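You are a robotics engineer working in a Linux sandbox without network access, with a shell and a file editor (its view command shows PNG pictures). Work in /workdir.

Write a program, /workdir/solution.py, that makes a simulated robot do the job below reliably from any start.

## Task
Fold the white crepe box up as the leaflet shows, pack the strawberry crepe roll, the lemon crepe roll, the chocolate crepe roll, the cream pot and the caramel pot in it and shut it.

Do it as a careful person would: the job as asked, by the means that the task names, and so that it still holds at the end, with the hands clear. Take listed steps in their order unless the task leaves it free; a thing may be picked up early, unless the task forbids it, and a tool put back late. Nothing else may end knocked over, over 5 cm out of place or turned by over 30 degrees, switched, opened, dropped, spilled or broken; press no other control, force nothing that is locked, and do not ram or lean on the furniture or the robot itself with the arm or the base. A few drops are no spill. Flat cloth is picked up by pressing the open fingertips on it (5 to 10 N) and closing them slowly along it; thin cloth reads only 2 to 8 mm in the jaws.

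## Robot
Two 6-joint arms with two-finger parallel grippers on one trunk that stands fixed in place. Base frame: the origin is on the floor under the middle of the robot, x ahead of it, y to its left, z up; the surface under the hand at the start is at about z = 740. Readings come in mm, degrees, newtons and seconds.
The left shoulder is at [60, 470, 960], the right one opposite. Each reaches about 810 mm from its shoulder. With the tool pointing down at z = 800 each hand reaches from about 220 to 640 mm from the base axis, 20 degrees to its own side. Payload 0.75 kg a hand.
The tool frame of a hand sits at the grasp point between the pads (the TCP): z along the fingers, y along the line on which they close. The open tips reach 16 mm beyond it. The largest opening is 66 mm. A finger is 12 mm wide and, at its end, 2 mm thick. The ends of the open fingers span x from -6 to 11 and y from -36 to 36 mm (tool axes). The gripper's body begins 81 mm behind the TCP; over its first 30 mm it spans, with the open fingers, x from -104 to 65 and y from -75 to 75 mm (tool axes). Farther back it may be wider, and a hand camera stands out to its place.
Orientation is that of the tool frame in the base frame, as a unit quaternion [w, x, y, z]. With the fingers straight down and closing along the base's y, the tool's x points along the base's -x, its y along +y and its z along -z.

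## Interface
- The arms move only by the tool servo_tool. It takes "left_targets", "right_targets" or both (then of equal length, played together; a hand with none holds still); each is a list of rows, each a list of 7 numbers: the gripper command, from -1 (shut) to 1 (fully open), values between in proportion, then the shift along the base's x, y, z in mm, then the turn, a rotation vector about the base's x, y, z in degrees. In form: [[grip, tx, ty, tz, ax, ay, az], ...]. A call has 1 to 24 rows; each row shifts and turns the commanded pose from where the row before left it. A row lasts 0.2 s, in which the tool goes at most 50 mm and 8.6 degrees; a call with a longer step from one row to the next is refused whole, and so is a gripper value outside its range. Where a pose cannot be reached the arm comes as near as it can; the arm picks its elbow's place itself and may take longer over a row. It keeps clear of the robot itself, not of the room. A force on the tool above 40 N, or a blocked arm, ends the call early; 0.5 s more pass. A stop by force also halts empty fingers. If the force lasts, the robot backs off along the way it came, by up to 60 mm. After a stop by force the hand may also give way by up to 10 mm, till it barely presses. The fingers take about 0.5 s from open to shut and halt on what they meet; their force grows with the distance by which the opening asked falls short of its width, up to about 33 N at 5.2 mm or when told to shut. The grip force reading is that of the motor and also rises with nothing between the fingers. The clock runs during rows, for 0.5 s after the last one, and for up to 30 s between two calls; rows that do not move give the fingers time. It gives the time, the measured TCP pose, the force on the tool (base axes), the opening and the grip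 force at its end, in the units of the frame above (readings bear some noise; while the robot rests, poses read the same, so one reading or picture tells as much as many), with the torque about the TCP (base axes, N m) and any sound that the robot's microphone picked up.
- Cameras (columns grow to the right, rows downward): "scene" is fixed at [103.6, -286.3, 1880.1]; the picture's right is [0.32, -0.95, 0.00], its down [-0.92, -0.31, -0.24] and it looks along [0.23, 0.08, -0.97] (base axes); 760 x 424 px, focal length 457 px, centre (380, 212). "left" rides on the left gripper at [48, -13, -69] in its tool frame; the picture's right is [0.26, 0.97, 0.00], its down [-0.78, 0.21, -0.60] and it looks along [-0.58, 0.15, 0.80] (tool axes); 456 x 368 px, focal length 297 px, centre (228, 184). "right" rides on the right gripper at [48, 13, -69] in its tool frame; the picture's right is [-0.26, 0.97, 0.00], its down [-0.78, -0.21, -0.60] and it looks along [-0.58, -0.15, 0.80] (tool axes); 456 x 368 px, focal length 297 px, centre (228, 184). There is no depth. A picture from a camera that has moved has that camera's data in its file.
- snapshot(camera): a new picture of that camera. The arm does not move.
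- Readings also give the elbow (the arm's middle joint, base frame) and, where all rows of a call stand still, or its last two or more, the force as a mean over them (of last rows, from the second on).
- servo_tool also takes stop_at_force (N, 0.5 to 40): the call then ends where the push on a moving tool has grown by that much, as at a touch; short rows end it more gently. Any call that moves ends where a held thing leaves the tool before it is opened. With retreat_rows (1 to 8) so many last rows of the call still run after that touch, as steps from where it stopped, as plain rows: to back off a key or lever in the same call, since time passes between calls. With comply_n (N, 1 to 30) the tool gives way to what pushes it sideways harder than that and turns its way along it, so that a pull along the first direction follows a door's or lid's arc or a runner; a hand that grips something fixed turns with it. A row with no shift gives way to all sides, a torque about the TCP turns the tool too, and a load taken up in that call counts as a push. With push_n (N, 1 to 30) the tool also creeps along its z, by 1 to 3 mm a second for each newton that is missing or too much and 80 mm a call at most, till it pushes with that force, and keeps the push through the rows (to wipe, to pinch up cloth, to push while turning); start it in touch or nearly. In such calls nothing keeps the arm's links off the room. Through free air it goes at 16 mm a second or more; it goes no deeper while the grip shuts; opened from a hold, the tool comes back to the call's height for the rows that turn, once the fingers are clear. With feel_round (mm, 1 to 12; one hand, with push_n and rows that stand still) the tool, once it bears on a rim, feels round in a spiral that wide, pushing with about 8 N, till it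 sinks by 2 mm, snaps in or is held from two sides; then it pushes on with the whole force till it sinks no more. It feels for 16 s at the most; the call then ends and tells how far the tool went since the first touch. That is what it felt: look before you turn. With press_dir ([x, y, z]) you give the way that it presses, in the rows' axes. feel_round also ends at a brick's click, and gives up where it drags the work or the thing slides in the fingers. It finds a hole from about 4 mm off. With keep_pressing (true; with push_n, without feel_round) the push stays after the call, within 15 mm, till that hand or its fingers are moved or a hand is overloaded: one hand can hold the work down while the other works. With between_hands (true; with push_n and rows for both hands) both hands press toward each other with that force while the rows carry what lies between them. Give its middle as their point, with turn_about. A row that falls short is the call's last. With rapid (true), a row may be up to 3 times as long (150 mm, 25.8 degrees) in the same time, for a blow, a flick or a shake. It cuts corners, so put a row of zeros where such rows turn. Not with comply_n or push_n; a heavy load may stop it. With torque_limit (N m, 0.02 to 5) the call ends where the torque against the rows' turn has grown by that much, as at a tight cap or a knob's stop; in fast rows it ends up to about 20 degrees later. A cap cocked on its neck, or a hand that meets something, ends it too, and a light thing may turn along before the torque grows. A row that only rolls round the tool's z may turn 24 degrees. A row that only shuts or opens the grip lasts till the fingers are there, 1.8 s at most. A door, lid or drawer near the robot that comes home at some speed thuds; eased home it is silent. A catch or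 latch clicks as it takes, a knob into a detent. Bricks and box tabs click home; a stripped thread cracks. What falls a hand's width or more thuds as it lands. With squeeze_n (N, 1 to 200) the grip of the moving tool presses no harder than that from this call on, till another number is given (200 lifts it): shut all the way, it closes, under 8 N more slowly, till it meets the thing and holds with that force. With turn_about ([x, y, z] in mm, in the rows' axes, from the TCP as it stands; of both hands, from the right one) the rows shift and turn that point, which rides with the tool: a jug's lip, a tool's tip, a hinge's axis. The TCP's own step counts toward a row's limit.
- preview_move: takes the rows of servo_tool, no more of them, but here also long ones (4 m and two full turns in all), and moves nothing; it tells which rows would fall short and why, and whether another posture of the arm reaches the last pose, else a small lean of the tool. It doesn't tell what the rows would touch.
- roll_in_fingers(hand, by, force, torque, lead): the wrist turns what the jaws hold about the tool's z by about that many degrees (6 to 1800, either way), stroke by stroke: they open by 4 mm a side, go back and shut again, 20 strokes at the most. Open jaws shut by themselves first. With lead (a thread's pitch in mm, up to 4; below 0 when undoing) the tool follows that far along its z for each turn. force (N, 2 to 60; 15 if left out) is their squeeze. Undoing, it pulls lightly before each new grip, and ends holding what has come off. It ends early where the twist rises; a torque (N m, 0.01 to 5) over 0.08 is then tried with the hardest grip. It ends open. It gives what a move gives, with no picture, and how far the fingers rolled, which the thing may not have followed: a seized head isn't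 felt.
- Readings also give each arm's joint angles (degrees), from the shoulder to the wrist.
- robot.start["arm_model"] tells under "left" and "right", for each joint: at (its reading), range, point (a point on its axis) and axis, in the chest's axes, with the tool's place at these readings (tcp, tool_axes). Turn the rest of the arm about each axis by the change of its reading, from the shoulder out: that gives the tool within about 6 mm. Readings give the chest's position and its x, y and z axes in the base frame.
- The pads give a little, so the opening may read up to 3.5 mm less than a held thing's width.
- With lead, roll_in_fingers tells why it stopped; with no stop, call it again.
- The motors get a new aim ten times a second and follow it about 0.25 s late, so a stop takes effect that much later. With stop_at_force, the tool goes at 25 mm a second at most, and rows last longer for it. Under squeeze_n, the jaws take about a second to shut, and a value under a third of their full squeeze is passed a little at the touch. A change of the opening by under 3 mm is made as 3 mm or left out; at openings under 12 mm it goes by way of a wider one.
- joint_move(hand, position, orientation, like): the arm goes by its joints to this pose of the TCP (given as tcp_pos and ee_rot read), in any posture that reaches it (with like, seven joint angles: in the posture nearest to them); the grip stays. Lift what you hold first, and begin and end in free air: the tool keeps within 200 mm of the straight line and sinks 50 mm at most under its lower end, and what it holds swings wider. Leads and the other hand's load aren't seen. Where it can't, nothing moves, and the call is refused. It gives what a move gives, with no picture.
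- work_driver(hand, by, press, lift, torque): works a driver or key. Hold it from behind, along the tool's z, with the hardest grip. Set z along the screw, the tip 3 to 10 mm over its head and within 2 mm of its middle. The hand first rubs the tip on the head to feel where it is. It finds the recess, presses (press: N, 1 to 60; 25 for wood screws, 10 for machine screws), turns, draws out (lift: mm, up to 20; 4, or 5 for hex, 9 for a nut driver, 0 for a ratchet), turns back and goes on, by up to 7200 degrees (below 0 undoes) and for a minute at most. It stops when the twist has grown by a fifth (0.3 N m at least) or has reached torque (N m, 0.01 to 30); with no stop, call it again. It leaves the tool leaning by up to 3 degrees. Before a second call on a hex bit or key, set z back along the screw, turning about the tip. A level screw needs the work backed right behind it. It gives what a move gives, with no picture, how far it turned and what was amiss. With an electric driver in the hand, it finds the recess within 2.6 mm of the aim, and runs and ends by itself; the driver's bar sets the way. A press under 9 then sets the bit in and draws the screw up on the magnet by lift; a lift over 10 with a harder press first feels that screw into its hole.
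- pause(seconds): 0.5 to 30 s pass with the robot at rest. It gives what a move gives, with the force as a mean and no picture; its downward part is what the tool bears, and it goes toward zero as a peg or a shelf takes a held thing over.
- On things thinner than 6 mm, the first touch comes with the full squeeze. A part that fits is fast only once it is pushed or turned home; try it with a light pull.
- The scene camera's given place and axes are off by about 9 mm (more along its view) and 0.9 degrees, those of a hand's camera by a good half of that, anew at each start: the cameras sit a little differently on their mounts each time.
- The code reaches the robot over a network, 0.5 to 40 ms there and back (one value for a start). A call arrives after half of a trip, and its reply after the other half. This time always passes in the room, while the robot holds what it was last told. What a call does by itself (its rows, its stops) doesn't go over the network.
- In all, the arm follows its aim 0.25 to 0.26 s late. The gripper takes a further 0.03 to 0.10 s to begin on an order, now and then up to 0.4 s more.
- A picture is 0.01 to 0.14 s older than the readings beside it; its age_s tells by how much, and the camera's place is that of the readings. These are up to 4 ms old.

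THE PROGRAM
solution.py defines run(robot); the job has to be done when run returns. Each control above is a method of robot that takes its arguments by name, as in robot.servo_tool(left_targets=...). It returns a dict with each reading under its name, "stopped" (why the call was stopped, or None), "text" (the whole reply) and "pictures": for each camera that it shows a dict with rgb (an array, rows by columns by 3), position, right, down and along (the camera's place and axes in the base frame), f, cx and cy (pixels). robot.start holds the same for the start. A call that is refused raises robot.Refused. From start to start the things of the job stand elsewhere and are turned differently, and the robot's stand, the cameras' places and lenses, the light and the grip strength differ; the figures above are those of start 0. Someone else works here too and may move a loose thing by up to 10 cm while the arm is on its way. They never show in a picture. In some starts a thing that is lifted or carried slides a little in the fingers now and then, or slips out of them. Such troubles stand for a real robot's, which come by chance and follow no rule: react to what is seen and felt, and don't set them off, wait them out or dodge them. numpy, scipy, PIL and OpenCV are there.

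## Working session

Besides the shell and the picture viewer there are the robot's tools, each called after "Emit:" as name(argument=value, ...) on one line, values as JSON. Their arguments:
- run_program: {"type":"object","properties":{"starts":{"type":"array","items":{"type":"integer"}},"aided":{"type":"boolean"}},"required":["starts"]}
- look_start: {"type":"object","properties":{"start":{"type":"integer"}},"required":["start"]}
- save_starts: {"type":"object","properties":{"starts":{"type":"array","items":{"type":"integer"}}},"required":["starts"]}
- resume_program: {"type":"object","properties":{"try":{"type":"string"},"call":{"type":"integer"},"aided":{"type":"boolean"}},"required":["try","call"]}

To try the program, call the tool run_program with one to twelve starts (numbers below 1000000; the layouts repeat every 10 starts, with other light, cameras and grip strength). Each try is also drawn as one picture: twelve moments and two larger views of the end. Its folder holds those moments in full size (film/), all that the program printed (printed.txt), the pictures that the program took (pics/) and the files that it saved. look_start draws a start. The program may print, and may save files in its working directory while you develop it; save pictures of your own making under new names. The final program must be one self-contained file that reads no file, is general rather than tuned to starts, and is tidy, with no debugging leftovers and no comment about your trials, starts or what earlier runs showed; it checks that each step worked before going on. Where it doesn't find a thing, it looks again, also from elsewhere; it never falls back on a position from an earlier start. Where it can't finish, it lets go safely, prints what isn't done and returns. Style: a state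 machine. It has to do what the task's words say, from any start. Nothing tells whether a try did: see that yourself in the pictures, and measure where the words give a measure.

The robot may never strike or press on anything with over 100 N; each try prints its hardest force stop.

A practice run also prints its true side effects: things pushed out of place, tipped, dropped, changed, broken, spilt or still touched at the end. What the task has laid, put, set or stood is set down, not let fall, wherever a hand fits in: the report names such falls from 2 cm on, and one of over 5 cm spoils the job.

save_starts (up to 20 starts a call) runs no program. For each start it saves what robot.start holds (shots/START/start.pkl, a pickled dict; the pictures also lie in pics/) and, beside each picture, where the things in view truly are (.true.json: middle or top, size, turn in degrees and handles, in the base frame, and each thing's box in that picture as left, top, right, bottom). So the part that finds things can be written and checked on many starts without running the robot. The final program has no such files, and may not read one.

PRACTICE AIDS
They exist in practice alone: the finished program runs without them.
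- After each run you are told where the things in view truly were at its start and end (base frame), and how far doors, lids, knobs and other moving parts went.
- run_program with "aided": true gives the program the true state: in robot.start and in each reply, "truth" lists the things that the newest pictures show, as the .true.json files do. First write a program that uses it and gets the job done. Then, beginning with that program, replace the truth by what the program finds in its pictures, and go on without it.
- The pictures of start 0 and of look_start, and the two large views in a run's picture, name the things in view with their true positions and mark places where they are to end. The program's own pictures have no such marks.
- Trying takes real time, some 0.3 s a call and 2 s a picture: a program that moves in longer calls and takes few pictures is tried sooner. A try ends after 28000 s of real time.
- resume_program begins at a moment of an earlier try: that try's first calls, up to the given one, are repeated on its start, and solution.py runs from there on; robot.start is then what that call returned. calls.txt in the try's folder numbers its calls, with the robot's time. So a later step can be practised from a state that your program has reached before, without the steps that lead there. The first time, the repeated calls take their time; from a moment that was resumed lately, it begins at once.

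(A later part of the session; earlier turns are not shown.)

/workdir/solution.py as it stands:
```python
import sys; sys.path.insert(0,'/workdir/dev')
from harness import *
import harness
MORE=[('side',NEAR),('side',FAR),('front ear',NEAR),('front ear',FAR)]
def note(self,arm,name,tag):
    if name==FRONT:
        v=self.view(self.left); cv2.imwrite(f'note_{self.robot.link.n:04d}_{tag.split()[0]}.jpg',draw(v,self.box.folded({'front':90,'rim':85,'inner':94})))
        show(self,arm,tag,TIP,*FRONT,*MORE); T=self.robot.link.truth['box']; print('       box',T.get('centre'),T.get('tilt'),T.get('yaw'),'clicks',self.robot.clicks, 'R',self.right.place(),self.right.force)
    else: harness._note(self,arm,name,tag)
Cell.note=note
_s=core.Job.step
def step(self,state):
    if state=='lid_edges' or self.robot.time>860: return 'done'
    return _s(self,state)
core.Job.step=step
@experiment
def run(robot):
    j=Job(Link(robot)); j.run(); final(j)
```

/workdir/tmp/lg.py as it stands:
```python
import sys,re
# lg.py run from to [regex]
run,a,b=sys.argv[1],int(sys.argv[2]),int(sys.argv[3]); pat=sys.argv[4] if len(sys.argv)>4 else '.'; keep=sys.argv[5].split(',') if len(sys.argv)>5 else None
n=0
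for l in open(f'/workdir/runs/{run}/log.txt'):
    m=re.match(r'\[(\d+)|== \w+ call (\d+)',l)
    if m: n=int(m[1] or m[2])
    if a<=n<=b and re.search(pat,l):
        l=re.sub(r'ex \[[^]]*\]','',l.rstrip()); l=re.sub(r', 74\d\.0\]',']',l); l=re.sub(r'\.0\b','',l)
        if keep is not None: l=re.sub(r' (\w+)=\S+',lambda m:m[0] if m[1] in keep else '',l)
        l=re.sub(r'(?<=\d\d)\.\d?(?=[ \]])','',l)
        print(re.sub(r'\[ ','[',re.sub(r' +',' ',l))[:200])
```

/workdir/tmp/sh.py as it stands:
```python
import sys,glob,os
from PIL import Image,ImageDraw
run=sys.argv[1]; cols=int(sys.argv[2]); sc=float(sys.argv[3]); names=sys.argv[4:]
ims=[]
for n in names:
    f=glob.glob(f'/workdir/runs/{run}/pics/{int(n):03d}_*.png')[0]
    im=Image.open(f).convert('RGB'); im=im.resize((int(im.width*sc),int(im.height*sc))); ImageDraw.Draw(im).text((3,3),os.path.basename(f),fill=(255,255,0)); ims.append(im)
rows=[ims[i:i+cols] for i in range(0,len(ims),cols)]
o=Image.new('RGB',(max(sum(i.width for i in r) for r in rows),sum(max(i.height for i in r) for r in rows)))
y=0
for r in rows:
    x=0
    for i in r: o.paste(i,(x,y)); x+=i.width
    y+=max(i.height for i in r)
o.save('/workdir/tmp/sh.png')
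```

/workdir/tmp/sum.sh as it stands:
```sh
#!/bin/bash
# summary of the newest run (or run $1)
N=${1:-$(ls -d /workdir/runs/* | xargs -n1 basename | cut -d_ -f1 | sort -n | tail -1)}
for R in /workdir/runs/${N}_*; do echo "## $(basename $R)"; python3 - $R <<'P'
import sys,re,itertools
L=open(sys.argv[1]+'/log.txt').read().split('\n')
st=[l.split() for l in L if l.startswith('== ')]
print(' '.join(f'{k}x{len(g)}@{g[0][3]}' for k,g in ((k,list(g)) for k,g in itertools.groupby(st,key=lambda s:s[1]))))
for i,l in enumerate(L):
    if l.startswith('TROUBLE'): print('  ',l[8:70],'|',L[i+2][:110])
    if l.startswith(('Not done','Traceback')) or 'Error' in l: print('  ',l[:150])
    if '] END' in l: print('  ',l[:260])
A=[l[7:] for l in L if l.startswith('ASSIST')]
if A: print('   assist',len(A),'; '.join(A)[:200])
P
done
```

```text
truly, parts that move: white crepe box left back ear turns from 90 (shut) to 0 (open) degrees: 0 at the start, -1.1 to 154.9 on the way, 82.1 at the end; white crepe box inner wall turns from 90 (shut) to 0 (open) degrees: 0 at the start, 0 to 124.1 on the way, 92.1 at the end; white crepe box left front ear turns from 90 (shut) to 0 (open) degrees: -0 at the start, -11.8 to 156.9 on the way, 89.6 at the end; white crepe box left side turns from 90 (shut) to 0 (open) degrees: 0 at the start, 0 to 141.6 on the way, 89.1 at the end; white crepe box wall top turns from 90 (shut) to 0 (open) degrees: -0 at the start, -0.5 to 87.4 on the way, 87.1 at the end; white crepe box front wall turns from 90 (shut) to 0 (open) degrees: -0 at the start, -0.2 to 90.5 on the way, 89.5 at the end; white crepe box back wall turns from 90 (shut) to 0 (open) degrees: -0 at the start, -2.4 to 1.9 on the way, -0.1 at the end; white crepe box left lid wing turns from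 90 (shut) to 0 (open) degrees: 0 at the start, 0 to 0.2 on the way, 0.2 at the end

start 108: the program ran to its end; ended at 576 s after 402 calls; force stops 0; side effects: none; picture: runs/122_start108/film.png
truly, at the start (base frame, mm): white crepe box middle [338.0, 122.0, 741.0], turned 162.0 degrees; strawberry crepe roll middle [322.0, 466.0, 750.0], turned -99.0 degrees; white crepe box inside top [338.0, 120.0, 743.0], turned 162.0 degrees; lemon crepe roll middle [511.0, 485.0, 750.0], turned 174.0 degrees; chocolate crepe roll middle [416.0, -287.0, 750.0], turned -11.0 degrees; cream pot middle [601.0, -288.0, 750.0], turned 13.0 degrees; caramel pot middle [353.0, -364.0, 750.0], turned -43.0 degrees; white crepe box left lid wing middle [368.0, -167.0, 741.0], turned to 0.0 degrees (shut 90.0, open 0.0); white crepe box lid middle [257.0, -126.0, 741.0], turned to 0.0 degrees (shut 90.0, open 0.0); white crepe box left back ear middle [419.0, -44.0, 741.0], turned to 0.0 degrees (shut 90.0, open 0.0); white crepe box back wall middle [297.0, -5.0, 741.0], turned to -0.0 degrees (shut 90.0, open 0.0); white crepe box lid flap middle [219.0, -244.0, 741.0], turned to 0.0 degrees (shut 90.0, open 0.0); white crepe box right side middle [217.0, 162.0, 741.0], turned to 0.0 degrees (shut 90.0, open 0.0); white crepe box front wall middle [380.0, 249.0, 741.0], turned to -0.0 degrees (shut 90.0, open 0.0); white crepe box wall top middle [389.0, 277.0, 741.0], turned to -0.0 degrees (shut 90.0, open 0.0); white crepe box right front ear middle [258.0, 288.0, 741.0], turned to -0.0 degrees (shut 90.0, open 0.0)
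truly, at the end (base frame, mm): white crepe box middle [380.0, 9.0, 742.0], turned 178.0 degrees; strawberry crepe roll middle [322.0, 466.0, 750.0], turned -99.0 degrees; white crepe box inside top [380.0, 7.0, 743.0], turned 178.0 degrees; lemon crepe roll middle [511.0, 485.0, 750.0], turned 174.0 degrees; chocolate crepe roll middle [421.0, -497.0, 750.0], turned -1.0 degrees; cream pot middle [601.0, -288.0, 750.0], turned 13.0 degrees; caramel pot middle [292.0, -517.0, 750.0], turned -63.0 degrees; white crepe box right lid wing middle [252.0, -251.0, 742.0], turned to 0.3 degrees (shut 90.0, open 0.0); white crepe box right back ear middle [303.0, -95.0, 769.0], turned to 83.0 degrees (shut 90.0, open 0.0); white crepe box right side middle [278.0, 13.0, 768.0], turned to 89.0 degrees (shut 90.0, open 0.0); white crepe box lid middle [370.0, -252.0, 741.0], turned to 0.0 degrees (shut 90.0, open 0.0); white crepe box wall top middle [384.0, 112.0, 795.0], turned to 85.8 degrees (shut 90.0, open 0.0); white crepe box front wall middle [384.0, 116.0, 768.0], turned to 89.5 degrees (shut 90.0, open 0.0); white crepe box inner wall middle [383.0, 108.0, 769.0], turned to 93.4 degrees (shut 90.0, open 0.0); white crepe box lid flap middle [365.0, -376.0, 742.0], turned to 0.3 degrees (shut 90.0, open 0.0); white crepe box back wall middle [375.0, -124.0, 742.0], turned to -0.0 degrees (shut 90.0, open 0.0)
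truly, parts that move: white crepe box left lid wing turns from 90 (shut) to 0 (open) degrees: 0 at the start, 0 to 0.6 on the way, 0.5 at the end; white crepe box lid turns from 90 (shut) to 0 (open) degrees: 0 at the start, -0.1 to 0.2 on the way, 0 at the end; white crepe box left back ear turns from 90 (shut) to 0 (open) degrees: 0 at the start, -13.8 to 158.7 on the way, 83.8 at the end; white crepe box back wall turns from 90 (shut) to 0 (open) degrees: -0 at the start, -2.8 to 0.6 on the way, -0 at the end; white crepe box lid flap turns from 90 (shut) to 0 (open) degrees: 0 at the start, 0 to 0.4 on the way, 0.3 at the end; white crepe box right side turns from 90 (shut) to 0 (open) degrees: 0 at the start, 0 to 140.2 on the way, 89 at the end; white crepe box front wall turns from 90 (shut) to 0 (open) degrees: -0 at the start, -0.2 to 90.5 on the way, 89.5 at the end; white crepe box wall top turns from 90 (shut) to 0 (open) degrees: -0 at the start, -0.4 to 86.5 on the way, 85.8 at the end

start 206: the program ran to its end; ended at 615 s after 416 calls; force stops 0; side effects: none; picture: runs/122_start206/film.png
truly, at the start (base frame, mm): white crepe box middle [437.0, 29.0, 741.0], turned 175.0 degrees; strawberry crepe roll middle [337.0, 269.0, 750.0], turned 62.0 degrees; white crepe box inside top [437.0, 28.0, 743.0], turned 175.0 degrees; lemon crepe roll middle [553.0, 361.0, 750.0], turned 165.0 degrees; chocolate crepe roll middle [591.0, -385.0, 750.0], turned -9.0 degrees; cream pot middle [582.0, -525.0, 750.0], turned -39.0 degrees; caramel pot middle [443.0, -480.0, 750.0], turned -56.0 degrees; white crepe box lid flap middle [403.0, -354.0, 741.0], turned to 0.0 degrees (shut 90.0, open 0.0); white crepe box left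 lid wing middle [531.0, -245.0, 741.0], turned to 0.0 degrees (shut 90.0, open 0.0); white crepe box lid middle [414.0, -231.0, 741.0], turned to 0.0 degrees (shut 90.0, open 0.0); white crepe box right side middle [310.0, 41.0, 741.0], turned to 0.0 degrees (shut 90.0, open 0.0); white crepe box right front ear middle [322.0, 173.0, 741.0], turned to -0.0 degrees (shut 90.0, open 0.0); white crepe box right lid wing middle [296.0, -224.0, 741.0], turned to 0.0 degrees (shut 90.0, open 0.0); white crepe box right back ear middle [298.0, -91.0, 741.0], turned to 0.0 degrees (shut 90.0, open 0.0); white crepe box back wall middle [425.0, -104.0, 741.0], turned to -0.0 degrees (shut 90.0, open 0.0); white crepe box left back ear middle [553.0, -114.0, 741.0], turned to 0.0 degrees (shut 90.0, open 0.0)
truly, at the end (base frame, mm): white crepe box middle [373.0, 12.0, 742.0], turned -180.0 degrees; strawberry crepe roll middle [518.0, 436.0, 750.0], turned -150.0 degrees; white crepe box inside top [373.0, 10.0, 743.0], turned -180.0 degrees; lemon crepe roll middle [619.0, 457.0, 750.0], turned 61.0 degrees; chocolate crepe roll middle [472.0, -585.0, 750.0], turned 0.0 degrees; cream pot middle [582.0, -525.0, 750.0], turned -39.0 degrees; caramel pot middle [443.0, -480.0, 750.0], turned -56.0 degrees; white crepe box right lid wing middle [256.0, -254.0, 742.0], turned to 0.2 degrees (shut 90.0, open 0.0); white crepe box right back ear middle [301.0, -95.0, 769.0], turned to 83.5 degrees (shut 90.0, open 0.0); white crepe box lid middle [374.0, -250.0, 741.0], turned to 0.1 degrees (shut 90.0, open 0.0); white crepe box lid flap middle [375.0, -373.0, 742.0], turned to 0.1 degrees (shut 90.0, open 0.0); white crepe box wall top middle [373.0, 115.0, 795.0], turned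 to 84.5 degrees (shut 90.0, open 0.0); white crepe box back wall middle [374.0, -122.0, 742.0], turned to -0.1 degrees (shut 90.0, open 0.0); white crepe box right side middle [271.0, 11.0, 768.0], turned to 89.0 degrees (shut 90.0, open 0.0); white crepe box front wall middle [373.0, 118.0, 768.0], turned to 89.5 degrees (shut 90.0, open 0.0); white crepe box inner wall middle [373.0, 111.0, 769.0], turned to 94.7 degrees (shut 90.0, open 0.0)
truly, parts that move: white crepe box lid flap turns from 90 (shut) to 0 (open) degrees: 0 at the start, 0 to 0.1 on the way, 0.1 at the end; white crepe box left lid wing turns from 90 (shut) to 0 (open) degrees: 0 at the start, 0 to 0.8 on the way, 0.7 at the end; white crepe box lid turns from 90 (shut) to 0 (open) degrees: 0 at the start, -1.1 to 0.2 on the way, 0.1 at the end; white crepe box right side turns from 90 (shut) to 0 (open) degrees: 0 at the start, 0 to 139 on the way, 89 at the end; white crepe box right front ear turns from 90 (shut) to 0 (open) degrees: -0 at the start, -6.8 to 157.3 on the way, 83.5 at the end; white crepe box right lid wing turns from 90 (shut) to 0 (open) degrees: 0 at the start, 0 to 0.2 on the way, 0.2 at the end; white crepe box right back ear turns from 90 (shut) to 0 (open) degrees: 0 at the start, -6.8 to 157.2 on the way, 83.5 at the end; white crepe box back wall turns from 90 (shut) to 0 (open) degrees: -0 at the start, -2.3 to 0.4 on the way, -0.1 at the end

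start 208: the program ran to its end; ended at 627 s after 422 calls; force stops 0; side effects: none; picture: runs/122_start208/film.png
truly, at the start (base frame, mm): white crepe box middle [338.0, 122.0, 741.0], turned 162.0 degrees; strawberry crepe roll middle [322.0, 466.0, 750.0], turned -99.0 degrees; white crepe box inside top [338.0, 120.0, 743.0], turned 162.0 degrees; lemon crepe roll middle [511.0, 485.0, 750.0], turned 174.0 degrees; chocolate crepe roll middle [416.0, -287.0, 750.0], turned -11.0 degrees; cream pot middle [601.0, -288.0, 750.0], turned 13.0 degrees; caramel pot middle [353.0, -364.0, 750.0], turned -43.0 degrees; white crepe box lid middle [257.0, -126.0, 741.0], turned to 0.0 degrees (shut 90.0, open 0.0); white crepe box right side middle [217.0, 162.0, 741.0], turned to 0.0 degrees (shut 90.0, open 0.0); white crepe box back wall middle [297.0, -5.0, 741.0], turned to -0.0 degrees (shut 90.0, open 0.0); white crepe box front wall middle [380.0, 249.0, 741.0], turned to -0.0 degrees (shut 90.0, open 0.0); white crepe box wall top middle [389.0, 277.0, 741.0], turned to -0.0 degrees (shut 90.0, open 0.0); white crepe box right front ear middle [258.0, 288.0, 741.0], turned to -0.0 degrees (shut 90.0, open 0.0); white crepe box left lid wing middle [368.0, -167.0, 741.0], turned to 0.0 degrees (shut 90.0, open 0.0); white crepe box right lid wing middle [144.0, -93.0, 741.0], turned to 0.0 degrees (shut 90.0, open 0.0); white crepe box left back ear middle [419.0, -44.0, 741.0], turned to 0.0 degrees (shut 90.0, open 0.0)
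truly, at the end (base frame, mm): white crepe box middle [372.0, 11.0, 742.0], turned -180.0 degrees; strawberry crepe roll middle [322.0, 466.0, 750.0], turned -99.0 degrees; white crepe box inside top [372.0, 9.0, 743.0], turned -180.0 degrees; lemon crepe roll middle [511.0, 485.0, 750.0], turned 174.0 degrees; chocolate crepe roll middle [605.0, -479.0, 750.0], turned -3.0 degrees; cream pot middle [601.0, -288.0, 750.0], turned 13.0 degrees; caramel pot middle [624.0, -394.0, 750.0], turned 179.0 degrees; white crepe box right lid wing middle [255.0, -254.0, 742.0], turned to 0.3 degrees (shut 90.0, open 0.0); white crepe box wall top middle [372.0, 115.0, 795.0], turned to 85.5 degrees (shut 90.0, open 0.0); white crepe box front wall middle [372.0, 118.0, 768.0], turned to 89.5 degrees (shut 90.0, open 0.0); white crepe box inner wall middle [372.0, 111.0, 769.0], turned to 93.7 degrees (shut 90.0, open 0.0); white crepe box right side middle [270.0, 11.0, 768.0], turned to 89.0 degrees (shut 90.0, open 0.0); white crepe box right back ear middle [300.0, -96.0, 768.0], turned to 81.9 degrees (shut 90.0, open 0.0); white crepe box lid middle [373.0, -250.0, 741.0], turned to 0.0 degrees (shut 90.0, open 0.0); white crepe box back wall middle [373.0, -122.0, 742.0], turned to -0.0 degrees (shut 90.0, open 0.0); white crepe box lid flap middle [373.0, -374.0, 742.0], turned to 0.3 degrees (shut 90.0, open 0.0)
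truly, parts that move: white crepe box lid turns from 90 (shut) to 0 (open) degrees: 0 at the start, -0.2 to 0.1 on the way, 0 at the end; white crepe box right side turns from 90 (shut) to 0 (open) degrees: 0 at the start, 0 to 140.2 on the way, 89 at the end; white crepe box back wall turns from 90 (shut) to 0 (open) degrees: -0 at the start, -2.9 to 1 on the way, -0 at the end; white crepe box front wall turns from 90 (shut) to 0 (open) degrees: -0 at the start, -0.2 to 90.5 on the way, 89.5 at the end; white crepe box wall top turns from 90 (shut) to 0 (open) degrees: -0 at the start, -0.5 to 87 on the way, 85.5 at the end; white crepe box right front ear turns from 90 (shut) to 0 (open) degrees: -0 at the start, -8.7 to 155.6 on the way, 82.9 at the end; white crepe box left lid wing turns from 90 (shut) to 0 (open) degrees: 0 at the start, 0 to 0.6 on the way, 0.5 at the end; white crepe box right lid wing turns from 90 (shut) to 0 (open) degrees: 0 at the start, 0 to 0.3 on the way, 0.3 at the end

start 209: the program ran to its end; ended at 665 s after 454 calls; force stops 0; side effects: none; picture: runs/122_start209/film.png
truly, at the start (base frame, mm): white crepe box middle [373.0, 83.0, 741.0], turned 152.0 degrees; strawberry crepe roll middle [439.0, 423.0, 750.0], turned -106.0 degrees; white crepe box inside top [372.0, 82.0, 743.0], turned 152.0 degrees; lemon crepe roll middle [619.0, 268.0, 750.0], turned 172.0 degrees; chocolate crepe roll middle [421.0, -328.0, 750.0], turned -69.0 degrees; cream pot middle [417.0, -511.0, 750.0], turned 27.0 degrees; caramel pot middle [573.0, -483.0, 750.0], turned -40.0 degrees; white crepe box left lid wing middle [355.0, -206.0, 741.0], turned to 0.0 degrees (shut 90.0, open 0.0); white crepe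 box right side middle [259.0, 142.0, 741.0], turned to 0.0 degrees (shut 90.0, open 0.0); white crepe box lid middle [252.0, -149.0, 741.0], turned to 0.0 degrees (shut 90.0, open 0.0); white crepe box front wall middle [434.0, 201.0, 741.0], turned to -0.0 degrees (shut 90.0, open 0.0); white crepe box right front ear middle [320.0, 260.0, 741.0], turned to -0.0 degrees (shut 90.0, open 0.0); white crepe box back wall middle [311.0, -35.0, 741.0], turned to -0.0 degrees (shut 90.0, open 0.0); white crepe box lid flap middle [195.0, -258.0, 741.0], turned to 0.0 degrees (shut 90.0, open 0.0); white crepe box right back ear middle [198.0, 25.0, 741.0], turned to 0.0 degrees (shut 90.0, open 0.0); white crepe box wall top middle [448.0, 228.0, 741.0], turned to -0.0 degrees (shut 90.0, open 0.0)
truly, at the end (base frame, mm): white crepe box middle [373.0, 14.0, 742.0], turned 179.0 degrees; strawberry crepe roll middle [289.0, 498.0, 750.0], turned -120.0 degrees; white crepe box inside top [373.0, 13.0, 743.0], turned 179.0 degrees; lemon crepe roll middle [373.0, 477.0, 750.0], turned -120.0 degrees; chocolate crepe roll middle [494.0, -522.0, 750.0], turned -90.0 degrees; cream pot middle [417.0, -511.0, 750.0], turned 27.0 degrees; caramel pot middle [573.0, -483.0, 750.0], turned -40.0 degrees; white crepe box right lid wing middle [249.0, -248.0, 742.0], turned to 0.9 degrees (shut 90.0, open 0.0); white crepe box wall top middle [375.0, 118.0, 795.0], turned to 84.9 degrees (shut 90.0, open 0.0); white crepe box front wall middle [375.0, 121.0, 768.0], turned to 89.5 degrees (shut 90.0, open 0.0); white crepe box inner wall middle [375.0, 114.0, 769.0], turned to 94.3 degrees (shut 90.0, open 0.0); white crepe box right side middle [271.0, 16.0, 768.0], turned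 to 89.0 degrees (shut 90.0, open 0.0); white crepe box right back ear middle [298.0, -91.0, 769.0], turned to 83.6 degrees (shut 90.0, open 0.0); white crepe box lid middle [367.0, -247.0, 741.0], turned to 0.0 degrees (shut 90.0, open 0.0); white crepe box lid flap middle [365.0, -370.0, 742.0], turned to 0.1 degrees (shut 90.0, open 0.0); white crepe box back wall middle [370.0, -119.0, 742.0], turned to -0.0 degrees (shut 90.0, open 0.0)
truly, parts that move: white crepe box left lid wing turns from 90 (shut) to 0 (open) degrees: 0 at the start, 0 to 1.1 on the way, 1 at the end; white crepe box right side turns from 90 (shut) to 0 (open) degrees: 0 at the start, 0 to 140.6 on the way, 89 at the end; white crepe box lid turns from 90 (shut) to 0 (open) degrees: 0 at the start, -0.2 to 0.3 on the way, 0 at the end; white crepe box front wall turns from 90 (shut) to 0 (open) degrees: -0 at the start, -0.2 to 90.5 on the way, 89.5 at the end; white crepe box right front ear turns from 90 (shut) to 0 (open) degrees: -0 at the start, -9.8 to 155.7 on the way, 89.6 at the end; white crepe box back wall turns from 90 (shut) to 0 (open) degrees: -0 at the start, -2.8 to 0.7 on the way, -0 at the end; white crepe box lid flap turns from 90 (shut) to 0 (open) degrees: 0 at the start, 0 to 0.1 on the way, 0.1 at the end; white crepe box right back ear turns from 90 (shut) to 0 (open) degrees: 0 at the start, -10 to 154.4 on the way, 83.6 at the end

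start 215: the program ran to its end; ended at 706 s after 466 calls; force stops 1, the hardest at 40 N; side effects: none; picture: runs/122_start215/film.png
truly, at the start (base frame, mm): white crepe box middle [403.0, 8.0, 741.0], turned 158.0 degrees; strawberry crepe roll middle [324.0, 419.0, 750.0], turned 125.0 degrees; white crepe box inside top [402.0, 6.0, 743.0], turned 158.0 degrees; lemon crepe roll middle [626.0, 372.0, 750.0], turned 5.0 degrees; chocolate crepe roll middle [392.0, -511.0, 750.0], turned 166.0 degrees; cream pot middle [566.0, -303.0, 750.0], turned -111.0 degrees; caramel pot middle [694.0, -282.0, 750.0], turned -39.0 degrees; white crepe box lid middle [305.0, -235.0, 741.0], turned to 0.0 degrees (shut 90.0, open 0.0); white crepe box left lid wing middle [413.0, -282.0, 741.0], turned to 0.0 degrees (shut 90.0, open 0.0); white crepe box back wall middle [353.0, -116.0, 741.0], turned to -0.0 degrees (shut 90.0, open 0.0); white crepe box left back ear middle [472.0, -163.0, 741.0], turned to 0.0 degrees (shut 90.0, open 0.0); white crepe box right lid wing middle [194.0, -194.0, 741.0], turned to 0.0 degrees (shut 90.0, open 0.0); white crepe box lid flap middle [259.0, -349.0, 741.0], turned to 0.0 degrees (shut 90.0, open 0.0); white crepe box right back ear middle [234.0, -67.0, 741.0], turned to 0.0 degrees (shut 90.0, open 0.0); white crepe box right side middle [284.0, 56.0, 741.0], turned to 0.0 degrees (shut 90.0, open 0.0); white crepe box left side middle [521.0, -40.0, 741.0], turned to 0.0 degrees (shut 90.0, open 0.0)
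truly, at the end (base frame, mm): white crepe box middle [377.0, 8.0, 741.0], turned 179.0 degrees; strawberry crepe roll middle [403.0, 498.0, 750.0], turned 179.0 degrees; white crepe box inside top [377.0, 6.0, 743.0], turned 179.0 degrees; lemon crepe roll middle [511.0, 554.0, 750.0], turned -36.0 degrees; chocolate crepe roll middle [392.0, -511.0, 750.0], turned 166.0 degrees; cream pot middle [295.0, -563.0, 750.0], turned -171.0 degrees; caramel pot middle [694.0, -282.0, 750.0], turned -39.0 degrees; white crepe box right lid wing middle [257.0, -256.0, 742.0], turned to 0.4 degrees (shut 90.0, open 0.0); white crepe box right back ear middle [304.0, -98.0, 769.0], turned to 83.5 degrees (shut 90.0, open 0.0); white crepe box lid middle [375.0, -253.0, 741.0], turned to 0.0 degrees (shut 90.0, open 0.0); white crepe box lid flap middle [374.0, -377.0, 742.0], turned to 0.3 degrees (shut 90.0, open 0.0); white crepe box back wall middle [376.0, -125.0, 741.0], turned to -0.0 degrees (shut 90.0, open 0.0); white crepe box right side middle [275.0, 9.0, 768.0], turned to 89.0 degrees (shut 90.0, open 0.0); white crepe box left back ear middle [449.0, -99.0, 769.0], turned to 85.1 degrees (shut 90.0, open 0.0); white crepe box left lid wing middle [493.0, -258.0, 742.0], turned to 0.5 degrees (shut 90.0, open 0.0); white crepe box wall top middle [378.0, 111.0, 795.0], turned to 85.6 degrees (shut 90.0, open 0.0)
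truly, parts that move: white crepe box lid turns from 90 (shut) to 0 (open) degrees: 0 at the start, -0.1 to 0.1 on the way, 0 at the end; white crepe box left lid wing turns from 90 (shut) to 0 (open) degrees: 0 at the start, 0 to 0.6 on the way, 0.5 at the end; white crepe box back wall turns from 90 (shut) to 0 (open) degrees: -0 at the start, -2.7 to 0.7 on the way, -0 at the end; white crepe box left back ear turns from 90 (shut) to 0 (open) degrees: 0 at the start, -1.6 to 158.2 on the way, 85.1 at the end; white crepe box right lid wing turns from 90 (shut) to 0 (open) degrees: 0 at the start, 0 to 0.4 on the way, 0.4 at the end; white crepe box lid flap turns from 90 (shut) to 0 (open) degrees: 0 at the start, 0 to 0.4 on the way, 0.3 at the end; white crepe box right back ear turns from 90 (shut) to 0 (open) degrees: 0 at the start, -1 to 157.1 on the way, 83.5 at the end; white crepe box right side turns from 90 (shut) to 0 (open) degrees: 0 at the start, 0 to 140.1 on the way, 89 at the end

start 201: the program ran to its end; ended at 613 s after 426 calls; force stops 0; side effects: none; picture: runs/122_start201/film.png
truly, at the start (base frame, mm): white crepe box middle [487.0, -20.0, 741.0], turned -178.0 degrees; strawberry crepe roll middle [384.0, 328.0, 750.0], turned -49.0 degrees; white crepe box inside top [487.0, -22.0, 743.0], turned -178.0 degrees; lemon crepe roll middle [609.0, 349.0, 750.0], turned -95.0 degrees; chocolate crepe roll middle [735.0, -401.0, 750.0], turned 110.0 degrees; cream pot middle [339.0, -415.0, 750.0], turned -160.0 degrees; caramel pot middle [585.0, -492.0, 750.0], turned 176.0 degrees; white crepe box right front ear middle [354.0, 108.0, 741.0], turned to -0.0 degrees (shut 90.0, open 0.0); white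 crepe box right side middle [358.0, -25.0, 741.0], turned to 0.0 degrees (shut 90.0, open 0.0); white crepe box front wall middle [482.0, 113.0, 741.0], turned to -0.0 degrees (shut 90.0, open 0.0); white crepe box wall top middle [481.0, 143.0, 741.0], turned to -0.0 degrees (shut 90.0, open 0.0); white crepe box inner wall middle [480.0, 172.0, 741.0], turned to 0.0 degrees (shut 90.0, open 0.0); white crepe box right lid wing middle [378.0, -289.0, 741.0], turned to 0.0 degrees (shut 90.0, open 0.0); white crepe box right back ear middle [363.0, -157.0, 741.0], turned to 0.0 degrees (shut 90.0, open 0.0); white crepe box left front ear middle [610.0, 117.0, 741.0], turned to -0.0 degrees (shut 90.0, open 0.0); white crepe box back wall middle [491.0, -153.0, 741.0], turned to -0.0 degrees (shut 90.0, open 0.0)
truly, at the end (base frame, mm): white crepe box middle [371.0, 6.0, 742.0], turned 180.0 degrees; strawberry crepe roll middle [401.0, 438.0, 750.0], turned 0.0 degrees; white crepe box inside top [371.0, 5.0, 743.0], turned 180.0 degrees; lemon crepe roll middle [650.0, 416.0, 750.0], turned -96.0 degrees; chocolate crepe roll middle [735.0, -401.0, 750.0], turned 110.0 degrees; cream pot middle [350.0, -522.0, 750.0], turned -179.0 degrees; caramel pot middle [585.0, -492.0, 750.0], turned 176.0 degrees; white crepe box right lid wing middle [251.0, -258.0, 742.0], turned to 0.1 degrees (shut 90.0, open 0.0); white crepe box right back ear middle [298.0, -99.0, 768.0], turned to 84.9 degrees (shut 90.0, open 0.0); white crepe box wall top middle [372.0, 110.0, 795.0], turned to 85.9 degrees (shut 90.0, open 0.0); white crepe box lid middle [370.0, -255.0, 741.0], turned to 0.0 degrees (shut 90.0, open 0.0); white crepe box right side middle [270.0, 7.0, 768.0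], turned to 89.1 degrees (shut 90.0, open 0.0); white crepe box front wall middle [372.0, 113.0, 768.0], turned to 89.5 degrees (shut 90.0, open 0.0); white crepe box inner wall middle [372.0, 106.0, 769.0], turned to 93.3 degrees (shut 90.0, open 0.0); white crepe box back wall middle [370.0, -127.0, 741.0], turned to -0.0 degrees (shut 90.0, open 0.0); white crepe box lid flap middle [369.0, -378.0, 742.0], turned to 0.4 degrees (shut 90.0, open 0.0)
truly, parts that move: white crepe box right front ear turns from 90 (shut) to 0 (open) degrees: -0 at the start, -12.3 to 157.8 on the way, 89.6 at the end; white crepe box right side turns from 90 (shut) to 0 (open) degrees: 0 at the start, 0 to 141.8 on the way, 89.1 at the end; white crepe box front wall turns from 90 (shut) to 0 (open) degrees: -0 at the start, -0.2 to 90.5 on the way, 89.5 at the end; white crepe box wall top turns from 90 (shut) to 0 (open) degrees: -0 at the start, -0.4 to 87.1 on the way, 85.9 at the end; white crepe box inner wall turns from 90 (shut) to 0 (open) degrees: 0 at the start, 0 to 124 on the way, 93.3 at the end; white crepe box right lid wing turns from 90 (shut) to 0 (open) degrees: 0 at the start, 0 to 0.2 on the way, 0.1 at the end; white crepe box right back ear turns from 90 (shut) to 0 (open) degrees: 0 at the start, -1.5 to 158 on the way, 84.9 at the end; white crepe box left front ear turns from 90 (shut) to 0 (open) degrees: -0 at the start, -13.2 to 158.7 on the way, 89.6 at the end

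start 216: the program ran to its end; ended at 601 s after 399 calls; force stops 0; side effects: none; picture: runs/122_start216/film.png
truly, at the start (base frame, mm): white crepe box middle [437.0, 29.0, 741.0], turned 175.0 degrees; strawberry crepe roll middle [337.0, 269.0, 750.0], turned 62.0 degrees; white crepe box inside top [437.0, 28.0, 743.0], turned 175.0 degrees; lemon crepe roll middle [553.0, 361.0, 750.0], turned 165.0 degrees; chocolate crepe roll middle [591.0, -385.0, 750.0], turned -9.0 degrees; cream pot middle [582.0, -525.0, 750.0], turned -39.0 degrees; caramel pot middle [443.0, -480.0, 750.0], turned -56.0 degrees; white crepe box lid flap middle [403.0, -354.0, 741.0], turned to 0.0 degrees (shut 90.0, open 0.0); white crepe box right side middle [310.0, 41.0, 741.0], turned to 0.0 degrees (shut 90.0, open 0.0); white crepe box right front ear middle [322.0, 173.0, 741.0], turned to -0.0 degrees (shut 90.0, open 0.0); white crepe box front wall middle [449.0, 162.0, 741.0], turned to -0.0 degrees (shut 90.0, open 0.0); white crepe box lid middle [414.0, -231.0, 741.0], turned to 0.0 degrees (shut 90.0, open 0.0); white crepe box left lid wing middle [531.0, -245.0, 741.0], turned to 0.0 degrees (shut 90.0, open 0.0); white crepe box wall top middle [452.0, 192.0, 741.0], turned to -0.0 degrees (shut 90.0, open 0.0); white crepe box inner wall middle [455.0, 221.0, 741.0], turned to 0.0 degrees (shut 90.0, open 0.0); white crepe box right back ear middle [298.0, -91.0, 741.0], turned to 0.0 degrees (shut 90.0, open 0.0)
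truly, at the end (base frame, mm): white crepe box middle [369.0, 3.0, 742.0], turned -179.0 degrees; strawberry crepe roll middle [396.0, 436.0, 750.0], turned 180.0 degrees; white crepe box inside top [369.0, 1.0, 743.0], turned -179.0 degrees; lemon crepe roll middle [414.0, 496.0, 750.0], turned -179.0 degrees; chocolate crepe roll middle [452.0, -559.0, 750.0], turned 4.0 degrees; cream pot middle [582.0, -525.0, 750.0], turned -39.0 degrees; caramel pot middle [443.0, -480.0, 750.0], turned -56.0 degrees; white crepe box right lid wing middle [254.0, -263.0, 742.0], turned to 0.1 degrees (shut 90.0, open 0.0); white crepe box right back ear middle [297.0, -104.0, 768.0], turned to 83.9 degrees (shut 90.0, open 0.0); white crepe box right side middle [267.0, 2.0, 768.0], turned to 89.2 degrees (shut 90.0, open 0.0); white crepe box wall top middle [367.0, 106.0, 795.0], turned to 88.0 degrees (shut 90.0, open 0.0); white crepe box front wall middle [367.0, 110.0, 768.0], turned to 89.5 degrees (shut 90.0, open 0.0); white crepe box lid middle [372.0, -258.0, 741.0], turned to 0.0 degrees (shut 90.0, open 0.0); white crepe box inner wall middle [367.0, 103.0, 769.0], turned to 91.2 degrees (shut 90.0, open 0.0); white crepe box back wall middle [370.0, -130.0, 742.0], turned to -0.0 degrees (shut 90.0, open 0.0); white crepe box lid flap middle [373.0, -382.0, 742.0], turned to 0.6 degrees (shut 90.0, open 0.0)
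truly, parts that move: white crepe box lid flap turns from 90 (shut) to 0 (open) degrees: 0 at the start, 0 to 0.7 on the way, 0.6 at the end; white crepe box right side turns from 90 (shut) to 0 (open) degrees: 0 at the start, 0 to 140.4 on the way, 89.2 at the end; white crepe box right front ear turns from 90 (shut) to 0 (open) degrees: -0 at the start, -9.3 to 156.5 on the way, 89.6 at the end; white crepe box front wall turns from 90 (shut) to 0 (open) degrees: -0 at the start, -0.2 to 90.5 on the way, 89.5 at the end; white crepe box lid turns from 90 (shut) to 0 (open) degrees: 0 at the start, 0 to 0 on the way, 0 at the end; white crepe box left lid wing turns from 90 (shut) to 0 (open) degrees: 0 at the start, 0 to 0.9 on the way, 0.8 at the end; white crepe box wall top turns from 90 (shut) to 0 (open) degrees: -0 at the start, -0.7 to 88.7 on the way, 88 at the end; white crepe box inner wall turns from 90 (shut) to 0 (open) degrees: 0 at the start, -0.2 to 130.8 on the way, 91.2 at the end
```

```bash
cd /workdir; cp old/final120.py solution.py; bash tmp/sum.sh 122 | cut -c1-260 | grep -v END; python3 tmp/lg.py 122_start116 380 430 . | sed 's/ beN=[^ ]*//; s/ beF=[^ ]*//' | cut -c1-190
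```

```text
## 122_start106
surveyx1@0 make_roomx1@31 far_sidex3@91 near_sidex3@156 inner_wallx3@219 earsx3@269 front_wallx1@320
## 122_start108
surveyx1@0 make_roomx1@31 far_sidex3@77 near_sidex3@161 inner_wallx3@229 earsx3@298 front_wallx1@350
## 122_start112
surveyx1@0 make_roomx1@33 far_sidex3@103 near_sidex7@207 inner_wallx3@375 earsx3@428 front_wallx1@478
## 122_start116
surveyx1@0 make_roomx1@31 far_sidex3@101 near_sidex3@185 inner_wallx3@254 earsx3@321 front_wallx1@373
## 122_start201
surveyx1@0 make_roomx1@31 far_sidex3@81 near_sidex3@169 inner_wallx3@254 earsx3@304 front_wallx1@374
## 122_start206
surveyx1@0 make_roomx1@31 far_sidex3@95 near_sidex3@180 inner_wallx3@244 earsx3@312 front_wallx1@364
## 122_start208
surveyx1@0 make_roomx1@31 recoverx1@43 make_roomx1@52 far_sidex3@96 near_sidex3@182 inner_wallx3@250 earsx3@318 front_wallx1@370
   43 play < move < carry < set_aside < clear_way < make_room | Setback in make_room: what the fingers held has left them
## 122_start209
surveyx1@0 make_roomx1@31 recoverx1@66 make_roomx1@75 far_sidex3@119 near_sidex3@199 inner_wallx3@284 earsx3@333 front_wallx1@403
   66 play < move < carry < set_aside < clear_way < make_room | Setback in make_room: what the fingers held has left them
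## 122_start215
surveyx1@0 recoverx1@3 surveyx1@5 make_roomx1@63 far_sidex1@141 recoverx1@150 far_sidex3@161 near_sidex3@239 inner_wallx3@312 earsx3@363 front_wallx1@415
   3 find_blank < survey | Setback in survey: the flat box is not to be seen
   150 play < move < drag < shift_box < raise_wall < far_side | Setback in far_side: stopped in row 6 (right hand): the force on the tool passed its limit at 40 N (the readin
## 122_start216
surveyx1@0 make_roomx1@31 far_sidex3@97 near_sidex3@162 inner_wallx3@244 earsx3@296 front_wallx1@348
[382 t566] look s0.95 l0.94 box [371 9.3 -0.7] [370, 8] 179 rim=0/1 inner=73/72 sN=78/80 feN=86/85 sF=83/84 feF=84/85 wF=0/1
[387] under l at [422 154 763] err [4.2 5.8 -0.1] F [-5.5 4.9 3.4] op 65 front=0.6 rim=1.1 inner=72 sN=80 sF=83 feN=84 feF=84.6
 box [370, 8] 0 179 clicks 0 R [412 -13 742] [-4. -3.6 26]
[389] lifted l at [417 102 823] err [-1. -3.9 5.3] F [-5.4 6.8 3.7] op 65 front=80 rim=1.1 inner=72 sN=80 sF=83 feN=87 feF=87.9
 box [370, 8] 0 179 clicks 0 R [412 -13 742] [-1.8 -3.7 23]
[392 t578] look s0.96 l0.79 box [371 10 -0.6] [370, 8] 179 front=38/38 rim=0/1 inner=73/72 sN=77/80 feN=86/85 sF=82/83 feF=84/85 wF=0/1
[396] in l at [418 134 788] err [0.9 -0.1 0.1] F [1.2 -0.7 3.4] op 65 front=37 rim=1.1 inner=72 sN=80 sF=83 feN=85 feF=84.6
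 box [370, 8] 0 179 clicks 0 R [412 -13 742] [1.7 1.2 25 ]
[398] up l at [413 92 805] err [-3.1 -1. -0.8] F [-5. 9.3 0. ] op 65 front=90 rim=1.1 inner=72 sN=80 sF=83 feN=90 feF=90.5
 box [370, 8] 0 179 clicks 0 R [412 -13 742] [-1.2 -5.5 27]
[401] fork 120 l at [413 96 786] err [-4. -2.8 3.4] F [-9.8 10 15] op 39 front=90 rim=7.8 inner=104 sN=80 sF=83 feN=90 feF=90.9
 box [371, 8] 0 179 clicks 0 R [413 -13 742] [5.1 3.1 20 ]
[403] fork 150 l at [413 99 781 ] err [-3.5 -5.9 14] F [-12 10 22] op 33 front=90 rim=8.9 inner=114 sN=80 sF=83 feN=90 feF=90.7
 box [371, 8] 0 179 clicks 0 R [413 -13 742] [4.9 3.4 20]
[405] fork 175 l at [413 103 777] err [-3.7 -8.1 18] F [-14 12 22] op 25 front=90 rim=17 inner=120 sN=80 sF=84 feN=89 feF=89.8
 box [371, 8] 0 179 clicks 0 R [413 -13 742] [3.3 3.5 20]
[407] shut l at [413 104 776] err [-3.4 -9.1 18] F [2.9 -3.6 12] op 24 front=90 rim=18 inner=121 sN=80 sF=85 feN=89 feF=89.9
 box [371, 8] 0 179 clicks 0 R [413 -13 742] [3. 2. 20]
[412] above 21 r at [307 133 809] err [-2.6 -0.2 -0.6] F [5.6 10 -7.2] op 0 front=90 rim=20 inner=127 sN=86 sF=86 feN=89 feF=89.9
 box [370, 7] 0 179 clicks 0 R [307 133 809] [5.6 10 -7.2]
[417] pressed 12 [3.7 -4.7 8.3] 769 r at [307 131 797] err [-0.3 2.4 14] F [2.3 3. 31] op 0 front=90 rim=49 inner=122 sN=87 sF=87 feN=89 feF=89.9
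 box [371, 8] 2 179 clicks 0 R [307 131 797] [2.3 3. 31]
!! 419 ['heard: click, click']
[420] pressed 8.9 [3.3 -3.5 16] 757 r at [307 128 793] err [0.6 1.4 15] F [-1.9 -2.3 37] op 0 front=89 rim=87 inner=92 sN=89 sF=89 feN=89 feF=89.6
 box [371, 9] 1 179 clicks 2 R [307 128 793] [-1.9 -2.3 37]
[427 t633] look s0.94 l0.97 box [373 9.5 -1.3] [371, 8] 179 front=90/90 rim=86/86 inner=93/93 sN=88/89 feN=89/90 sF=89/89 feF=89/90 wF=0/1
The box is folded, packed and shut.
[428 t633] END box [373 9.5 -1.3] [371, 8] 179 front=90/90 rim=86/86 inner=93/93 sN=88/89 feN=89/90 sF=89/89 feF=89/90 wF=0/1
ITEMS [('strawberry', [395, 437, 750], 0), ('lemon', [410, 497, 750], 0), ('chocolate', [460, -564, 750], 0), ('cream', [582, -525, 750], 0), ('caramel', [443, -480, 750], 0)]
```

```bash
cd /workdir && for r in runs/122_*; do echo "$(basename $r)"; grep -E "\] (up|fork 175|shut|above|pressed)" $r/log.txt | sed -E 's/ex \[[^]]*\]//; s/ fe[NF]=[^ ]*//g; s/ at \[[^]]*\]//; s/\.0\b//g; s/ +/ /g' | cut -c1-150; done | head -70; python3 tmp/sh.py 120_start116 3 1.05 436 469 493 520 526 568
```

```text
122_start106
[344] up l err [-3.1 -2. 0.1] F [-7. 10.4 3.6] op 65.9 front=90.5 rim=1.1 inner=70.9 sN=83.4 sF=86.4
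[351] fork 175 l err [-3.5 -5. 7. ] F [-11.5 8.4 11. ] op 17.3 front=90.4 rim=36.4 inner=125.1 sN=83.4 sF=86.8
[353] shut l err [-3.5 -4.8 6.5] F [ 0.7 -1.1 2.7] op 14.9 front=90.4 rim=43.5 inner=123.3 sN=83.4 sF=87.2
[358] above 9.5 r err [-0.3 -0.5 -1.5] F [ 4. 8.5 -6. ] op 0 front=90.5 rim=56 inner=121.3 sN=87.7 sF=87.7
[363] pressed 8.9 [ 2.8 -2.8 14.8] 752.6 r err [ 2.6 4.5 14.6] F [ 1.6 1.6 37. ] op 0 front=90 rim=87 inner=93.6 sN=89.1 sF=89.1
122_start108
[375] up l err [-0.3 0.7 -0.1] F [-6.2 11.8 4.2] op 66 front=90.5 rim=0.4 inner=71.3 sN=80.5 sF=88.1
[382] fork 175 l err [-0.4 -5.5 15.9] F [-11.9 10.2 19.8] op 22.1 front=89.8 rim=28 inner=121.5 sN=85.7 sF=87.9
[384] shut l err [-0.5 -5.5 14.3] F [ 4.8 -5.6 7.4] op 18.4 front=90.4 rim=32 inner=125.7 sN=86.7 sF=87.9
[389] above 14.3 r err [-0.5 -1.5 -5.3] F [ 5.4 8. -6.9] op 0 front=90.5 rim=42.1 inner=124.7 sN=87.3 sF=88
[394] pressed 8.9 [ 7.5 -3.9 10.2] 767.1 r err [ 2.4 3.4 12.1] F [ 0.5 0.2 34.1] op 0 front=89.6 rim=85.9 inner=94.5 sN=89 sF=89
122_start112
[503] up l err [-0.7 -1.1 -1. ] F [-8. 10.5 3.5] op 66 front=90.5 rim=0.9 inner=65 sN=82.3 sF=84.1
[510] fork 175 l err [-1.5 -4.4 5.5] F [ 4.1 -4. 14.1] op 17.2 front=90.4 rim=39.1 inner=124.1 sN=86.8 sF=86.8
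[512] shut l err [-1.7 -2.9 3.9] F [ 3.1 -3.3 -0.5] op 11.2 front=90.5 rim=51.2 inner=122.9 sN=87.4 sF=87.4
[517] above 8.6 r err [-0.2 -0.3 -0.5] F [-0.2 2.1 2.4] op 0 front=90.5 rim=59 inner=120.3 sN=87.8 sF=87.8
[524] pressed 8.8 [ 2.2 -2.6 14.2] 749.3 r err [ 3.6 6.4 19.7] F [-1.9 -2.1 35.2] op 0 front=89.7 rim=87.3 inner=93.2 sN=89.1 sF=89.1
122_start116
[398] up l err [-3.1 -1. -0.8] F [-5. 9.3 0. ] op 65.9 front=90.5 rim=1.1 inner=72.5 sN=80.5 sF=83.1
[405] fork 175 l err [-3.7 -8.1 18.4] F [-14.9 12.2 22.8] op 25.7 front=90 rim=17.8 inner=120 sN=80.5 sF=84.6
[407] shut l err [-3.4 -9.1 18.6] F [ 2.9 -3.6 12.5] op 24.6 front=90 rim=18.9 inner=121.6 sN=80.5 sF=85.3
[412] above 21.3 r err [-2.6 -0.2 -0.6] F [ 5.6 10. -7.2] op 0 front=90.4 rim=20 inner=127.3 sN=86.4 sF=86.4
[417] pressed 12.2 [ 3.7 -4.7 8.3] 769 r err [-0.3 2.4 14.5] F [ 2.3 3. 31.5] op 0 front=90.4 rim=49.4 inner=122.8 sN=87.4 sF=87.4
[420] pressed 8.9 [ 3.3 -3.5 16.1] 757.6 r err [ 0.6 1.4 15.4] F [-1.9 -2.3 37.5] op 0 front=89.8 rim=87.6 inner=92.9 sN=89.1 sF=89.1
122_start201
[399] up l err [-1.4 -1.3 -1. ] F [-6.2 10.1 3. ] op 66.1 front=90.5 rim=0.8 inner=67.1 sN=84.7 sF=85.1
[406] fork 175 l err [-3. -4. 6.9] F [-11.5 8.7 12.9] op 15.4 front=90.4 rim=41.7 inner=123.9 sN=84.7 sF=86.9
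[408] shut l err [-2.9 -3.5 5.8] F [-1.5 0.3 3.9] op 10.8 front=90.5 rim=51.9 inner=122.3 sN=84.7 sF=87.5
[413] above 8.8 r err [-1.3 -1. -2.3] F [ 6.4 8.1 -6.3] op 0 front=90.5 rim=58.6 inner=120.5 sN=87.8 sF=87.8
[418] pressed 8.8 [ 5.9 -4.8 14.9] 752.4 r err [1.2 3.3 9.1] F [ 0.2 -1.2 34.3] op 0 front=89.7 rim=87 inner=93.5 sN=89.1 sF=89.1
122_start206
[389] up l err [-0.9 -2.1 2.5] F [-5.2 8.9 1.7] op 66 front=90.5 rim=1.1 inner=72.9 sN=81 sF=87.2
[396] fork 175 l err [-0.5 -5.3 14.3] F [-11.1 10. 18.4] op 18.2 front=90.4 rim=28.5 inner=125.6 sN=86.2 sF=86.5
[398] shut l err [-0.8 -5.9 14.4] F [ 7.8 -5.7 9.1] op 16.8 front=90.4 rim=33.1 inner=124.8 sN=86.8 sF=86.8
[403] above 14.9 r err [-0.9 0.3 -0.8] F [ 6.1 8.7 -7. ] op 0 front=90.5 rim=38.8 inner=124.4 sN=87.2 sF=87.2
[408] pressed 8.9 [ 3.6 -3.4 7.7] 767.3 r err [ 1.7 3.3 14.9] F [ 0.4 1.4 35.2] op 0 front=89.8 rim=84.4 inner=96 sN=89 sF=89
122_start208
[395] up l err [-2.4 -0.9 -0.3] F [-8.3 12.5 5.4] op 66 front=90.5 rim=1.1 inner=72.6 sN=81.3 sF=86.5
[402] fork 175 l err [-0.7 -4.9 12.3] F [-6. 6.3 20.9] op 17.8 front=90.4 rim=32.6 inner=125.5 sN=86.4 sF=86.9
[404] shut l err [-0.8 -5.5 11.8] F [ 1.4 -0.9 7.6] op 16.3 front=90.4 rim=38.1 inner=124.2 sN=87 sF=87.1
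[409] above 10.7 r err [ 0.5 -0.1 -0.4] F [ 5. 8.1 -4.3] op 0 front=90.5 rim=51.9 inner=122.4 sN=87.6 sF=87.6
[414] pressed 9 [-1.4 0.2 12.5] 764.4 r err [ 2.9 5.9 15.1] F [ 3.3 4.7 34.9] op 0 front=89.7 rim=86.8 inner=93.6 sN=89 sF=89
122_start209
[427] up l err [-2.1 -0.5 0.2] F [-7.7 9.6 3.5] op 66 front=90.5 rim=0.9 inner=71.1 sN=81.2 sF=85.5
[434] fork 175 l err [-2.3 -4.1 12.8] F [-12. 8.7 16.5] op 16.9 front=90.4 rim=33.6 inner=125.1 sN=86.5 sF=86.5
[436] shut l err [-2.4 -5.1 12.5] F [0. 0.1 6.1] op 15.9 front=90.4 rim=38.6 inner=123.8 sN=87 sF=87
[441] above 11.4 r err [ 1.7 -0.7 -1.3] F [ 3.4 6.3 -6. ] op 0 front=90.5 rim=49.7 inner=122.7 sN=87.5 sF=87.5
[446] pressed 8.6 [-0.8 -0.3 10.8] 766 r err [ 4.5 3.6 11.8] F [ 0.7 -0.2 34. ] op 0 front=89.6 rim=81.5 inner=98.9 sN=88.8 sF=88.8
122_start215
[439] up l err [-1.9 -0.6 -0.2] F [-7.5 11.1 3.3] op 66 front=90.5 rim=1 inner=70.5 sN=82.9 sF=82.6
[446] fork 175 l err [-2.3 -4.6 11.7] F [-11.7 8.3 15. ] op 19 front=90.4 rim=30 inner=125.1 sN=86.3 sF=86.3
[448] shut l err [-2.2 -4.9 11.4] F [-11.8 8.1 4.7] op 17.3 front=90.4 rim=35.3 inner=124.4 sN=86.9 sF=86.9
[453] above 12.6 r err [-0.7 1.2 0.8] F [-2.6 -1.3 -2.5] op 0 front=90.5 rim=46.7 inner=123.2 sN=87.4 sF=87.4
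[458] pressed 8.8 [-3.1 1.2 9.3] 763.8 r err [ 1.7 4.3 12.7] F [ 1.3 0.7 34.2] op 0 front=89.6 rim=85.5 inner=95 sN=89 sF=89
122_start216
[372] up l err [-1.5 -2.9 -0.4] F [-7.7 10.7 3.8] op 65.9 front=90.5 rim=1.1 inner=72.1 sN=83.8 sF=84.6
[379] fork 175 l err [-2.4 -5.4 5.9] F [-4.3 3.7 14.6] op 14.3 front=90.4 rim=44.1 inner=123.6 sN=83.8 sF=87.1
[381] shut l err [-2.6 -5.4 5.6] F [ 0.2 -1.1 2.6] op 10.9 front=90.5 rim=51.4 inner=122.5 sN=83.8 sF=87.5
[386] above 8.4 r err [-1.7 0.3 -0.5] F [-2.6 -5.4 3.2] op 0 front=90.5 rim=58.8 inner=120.5 sN=87.8 sF=87.8
[391] pressed 8.8 [-0.6 -1.3 16.2] 752.9 r err [1.5 4.5 8.4] F [-0.5 -2.8 37.6] op 0 front=89.7 rim=88.6 inner=91.9 sN=89.1 sF=89.1
```

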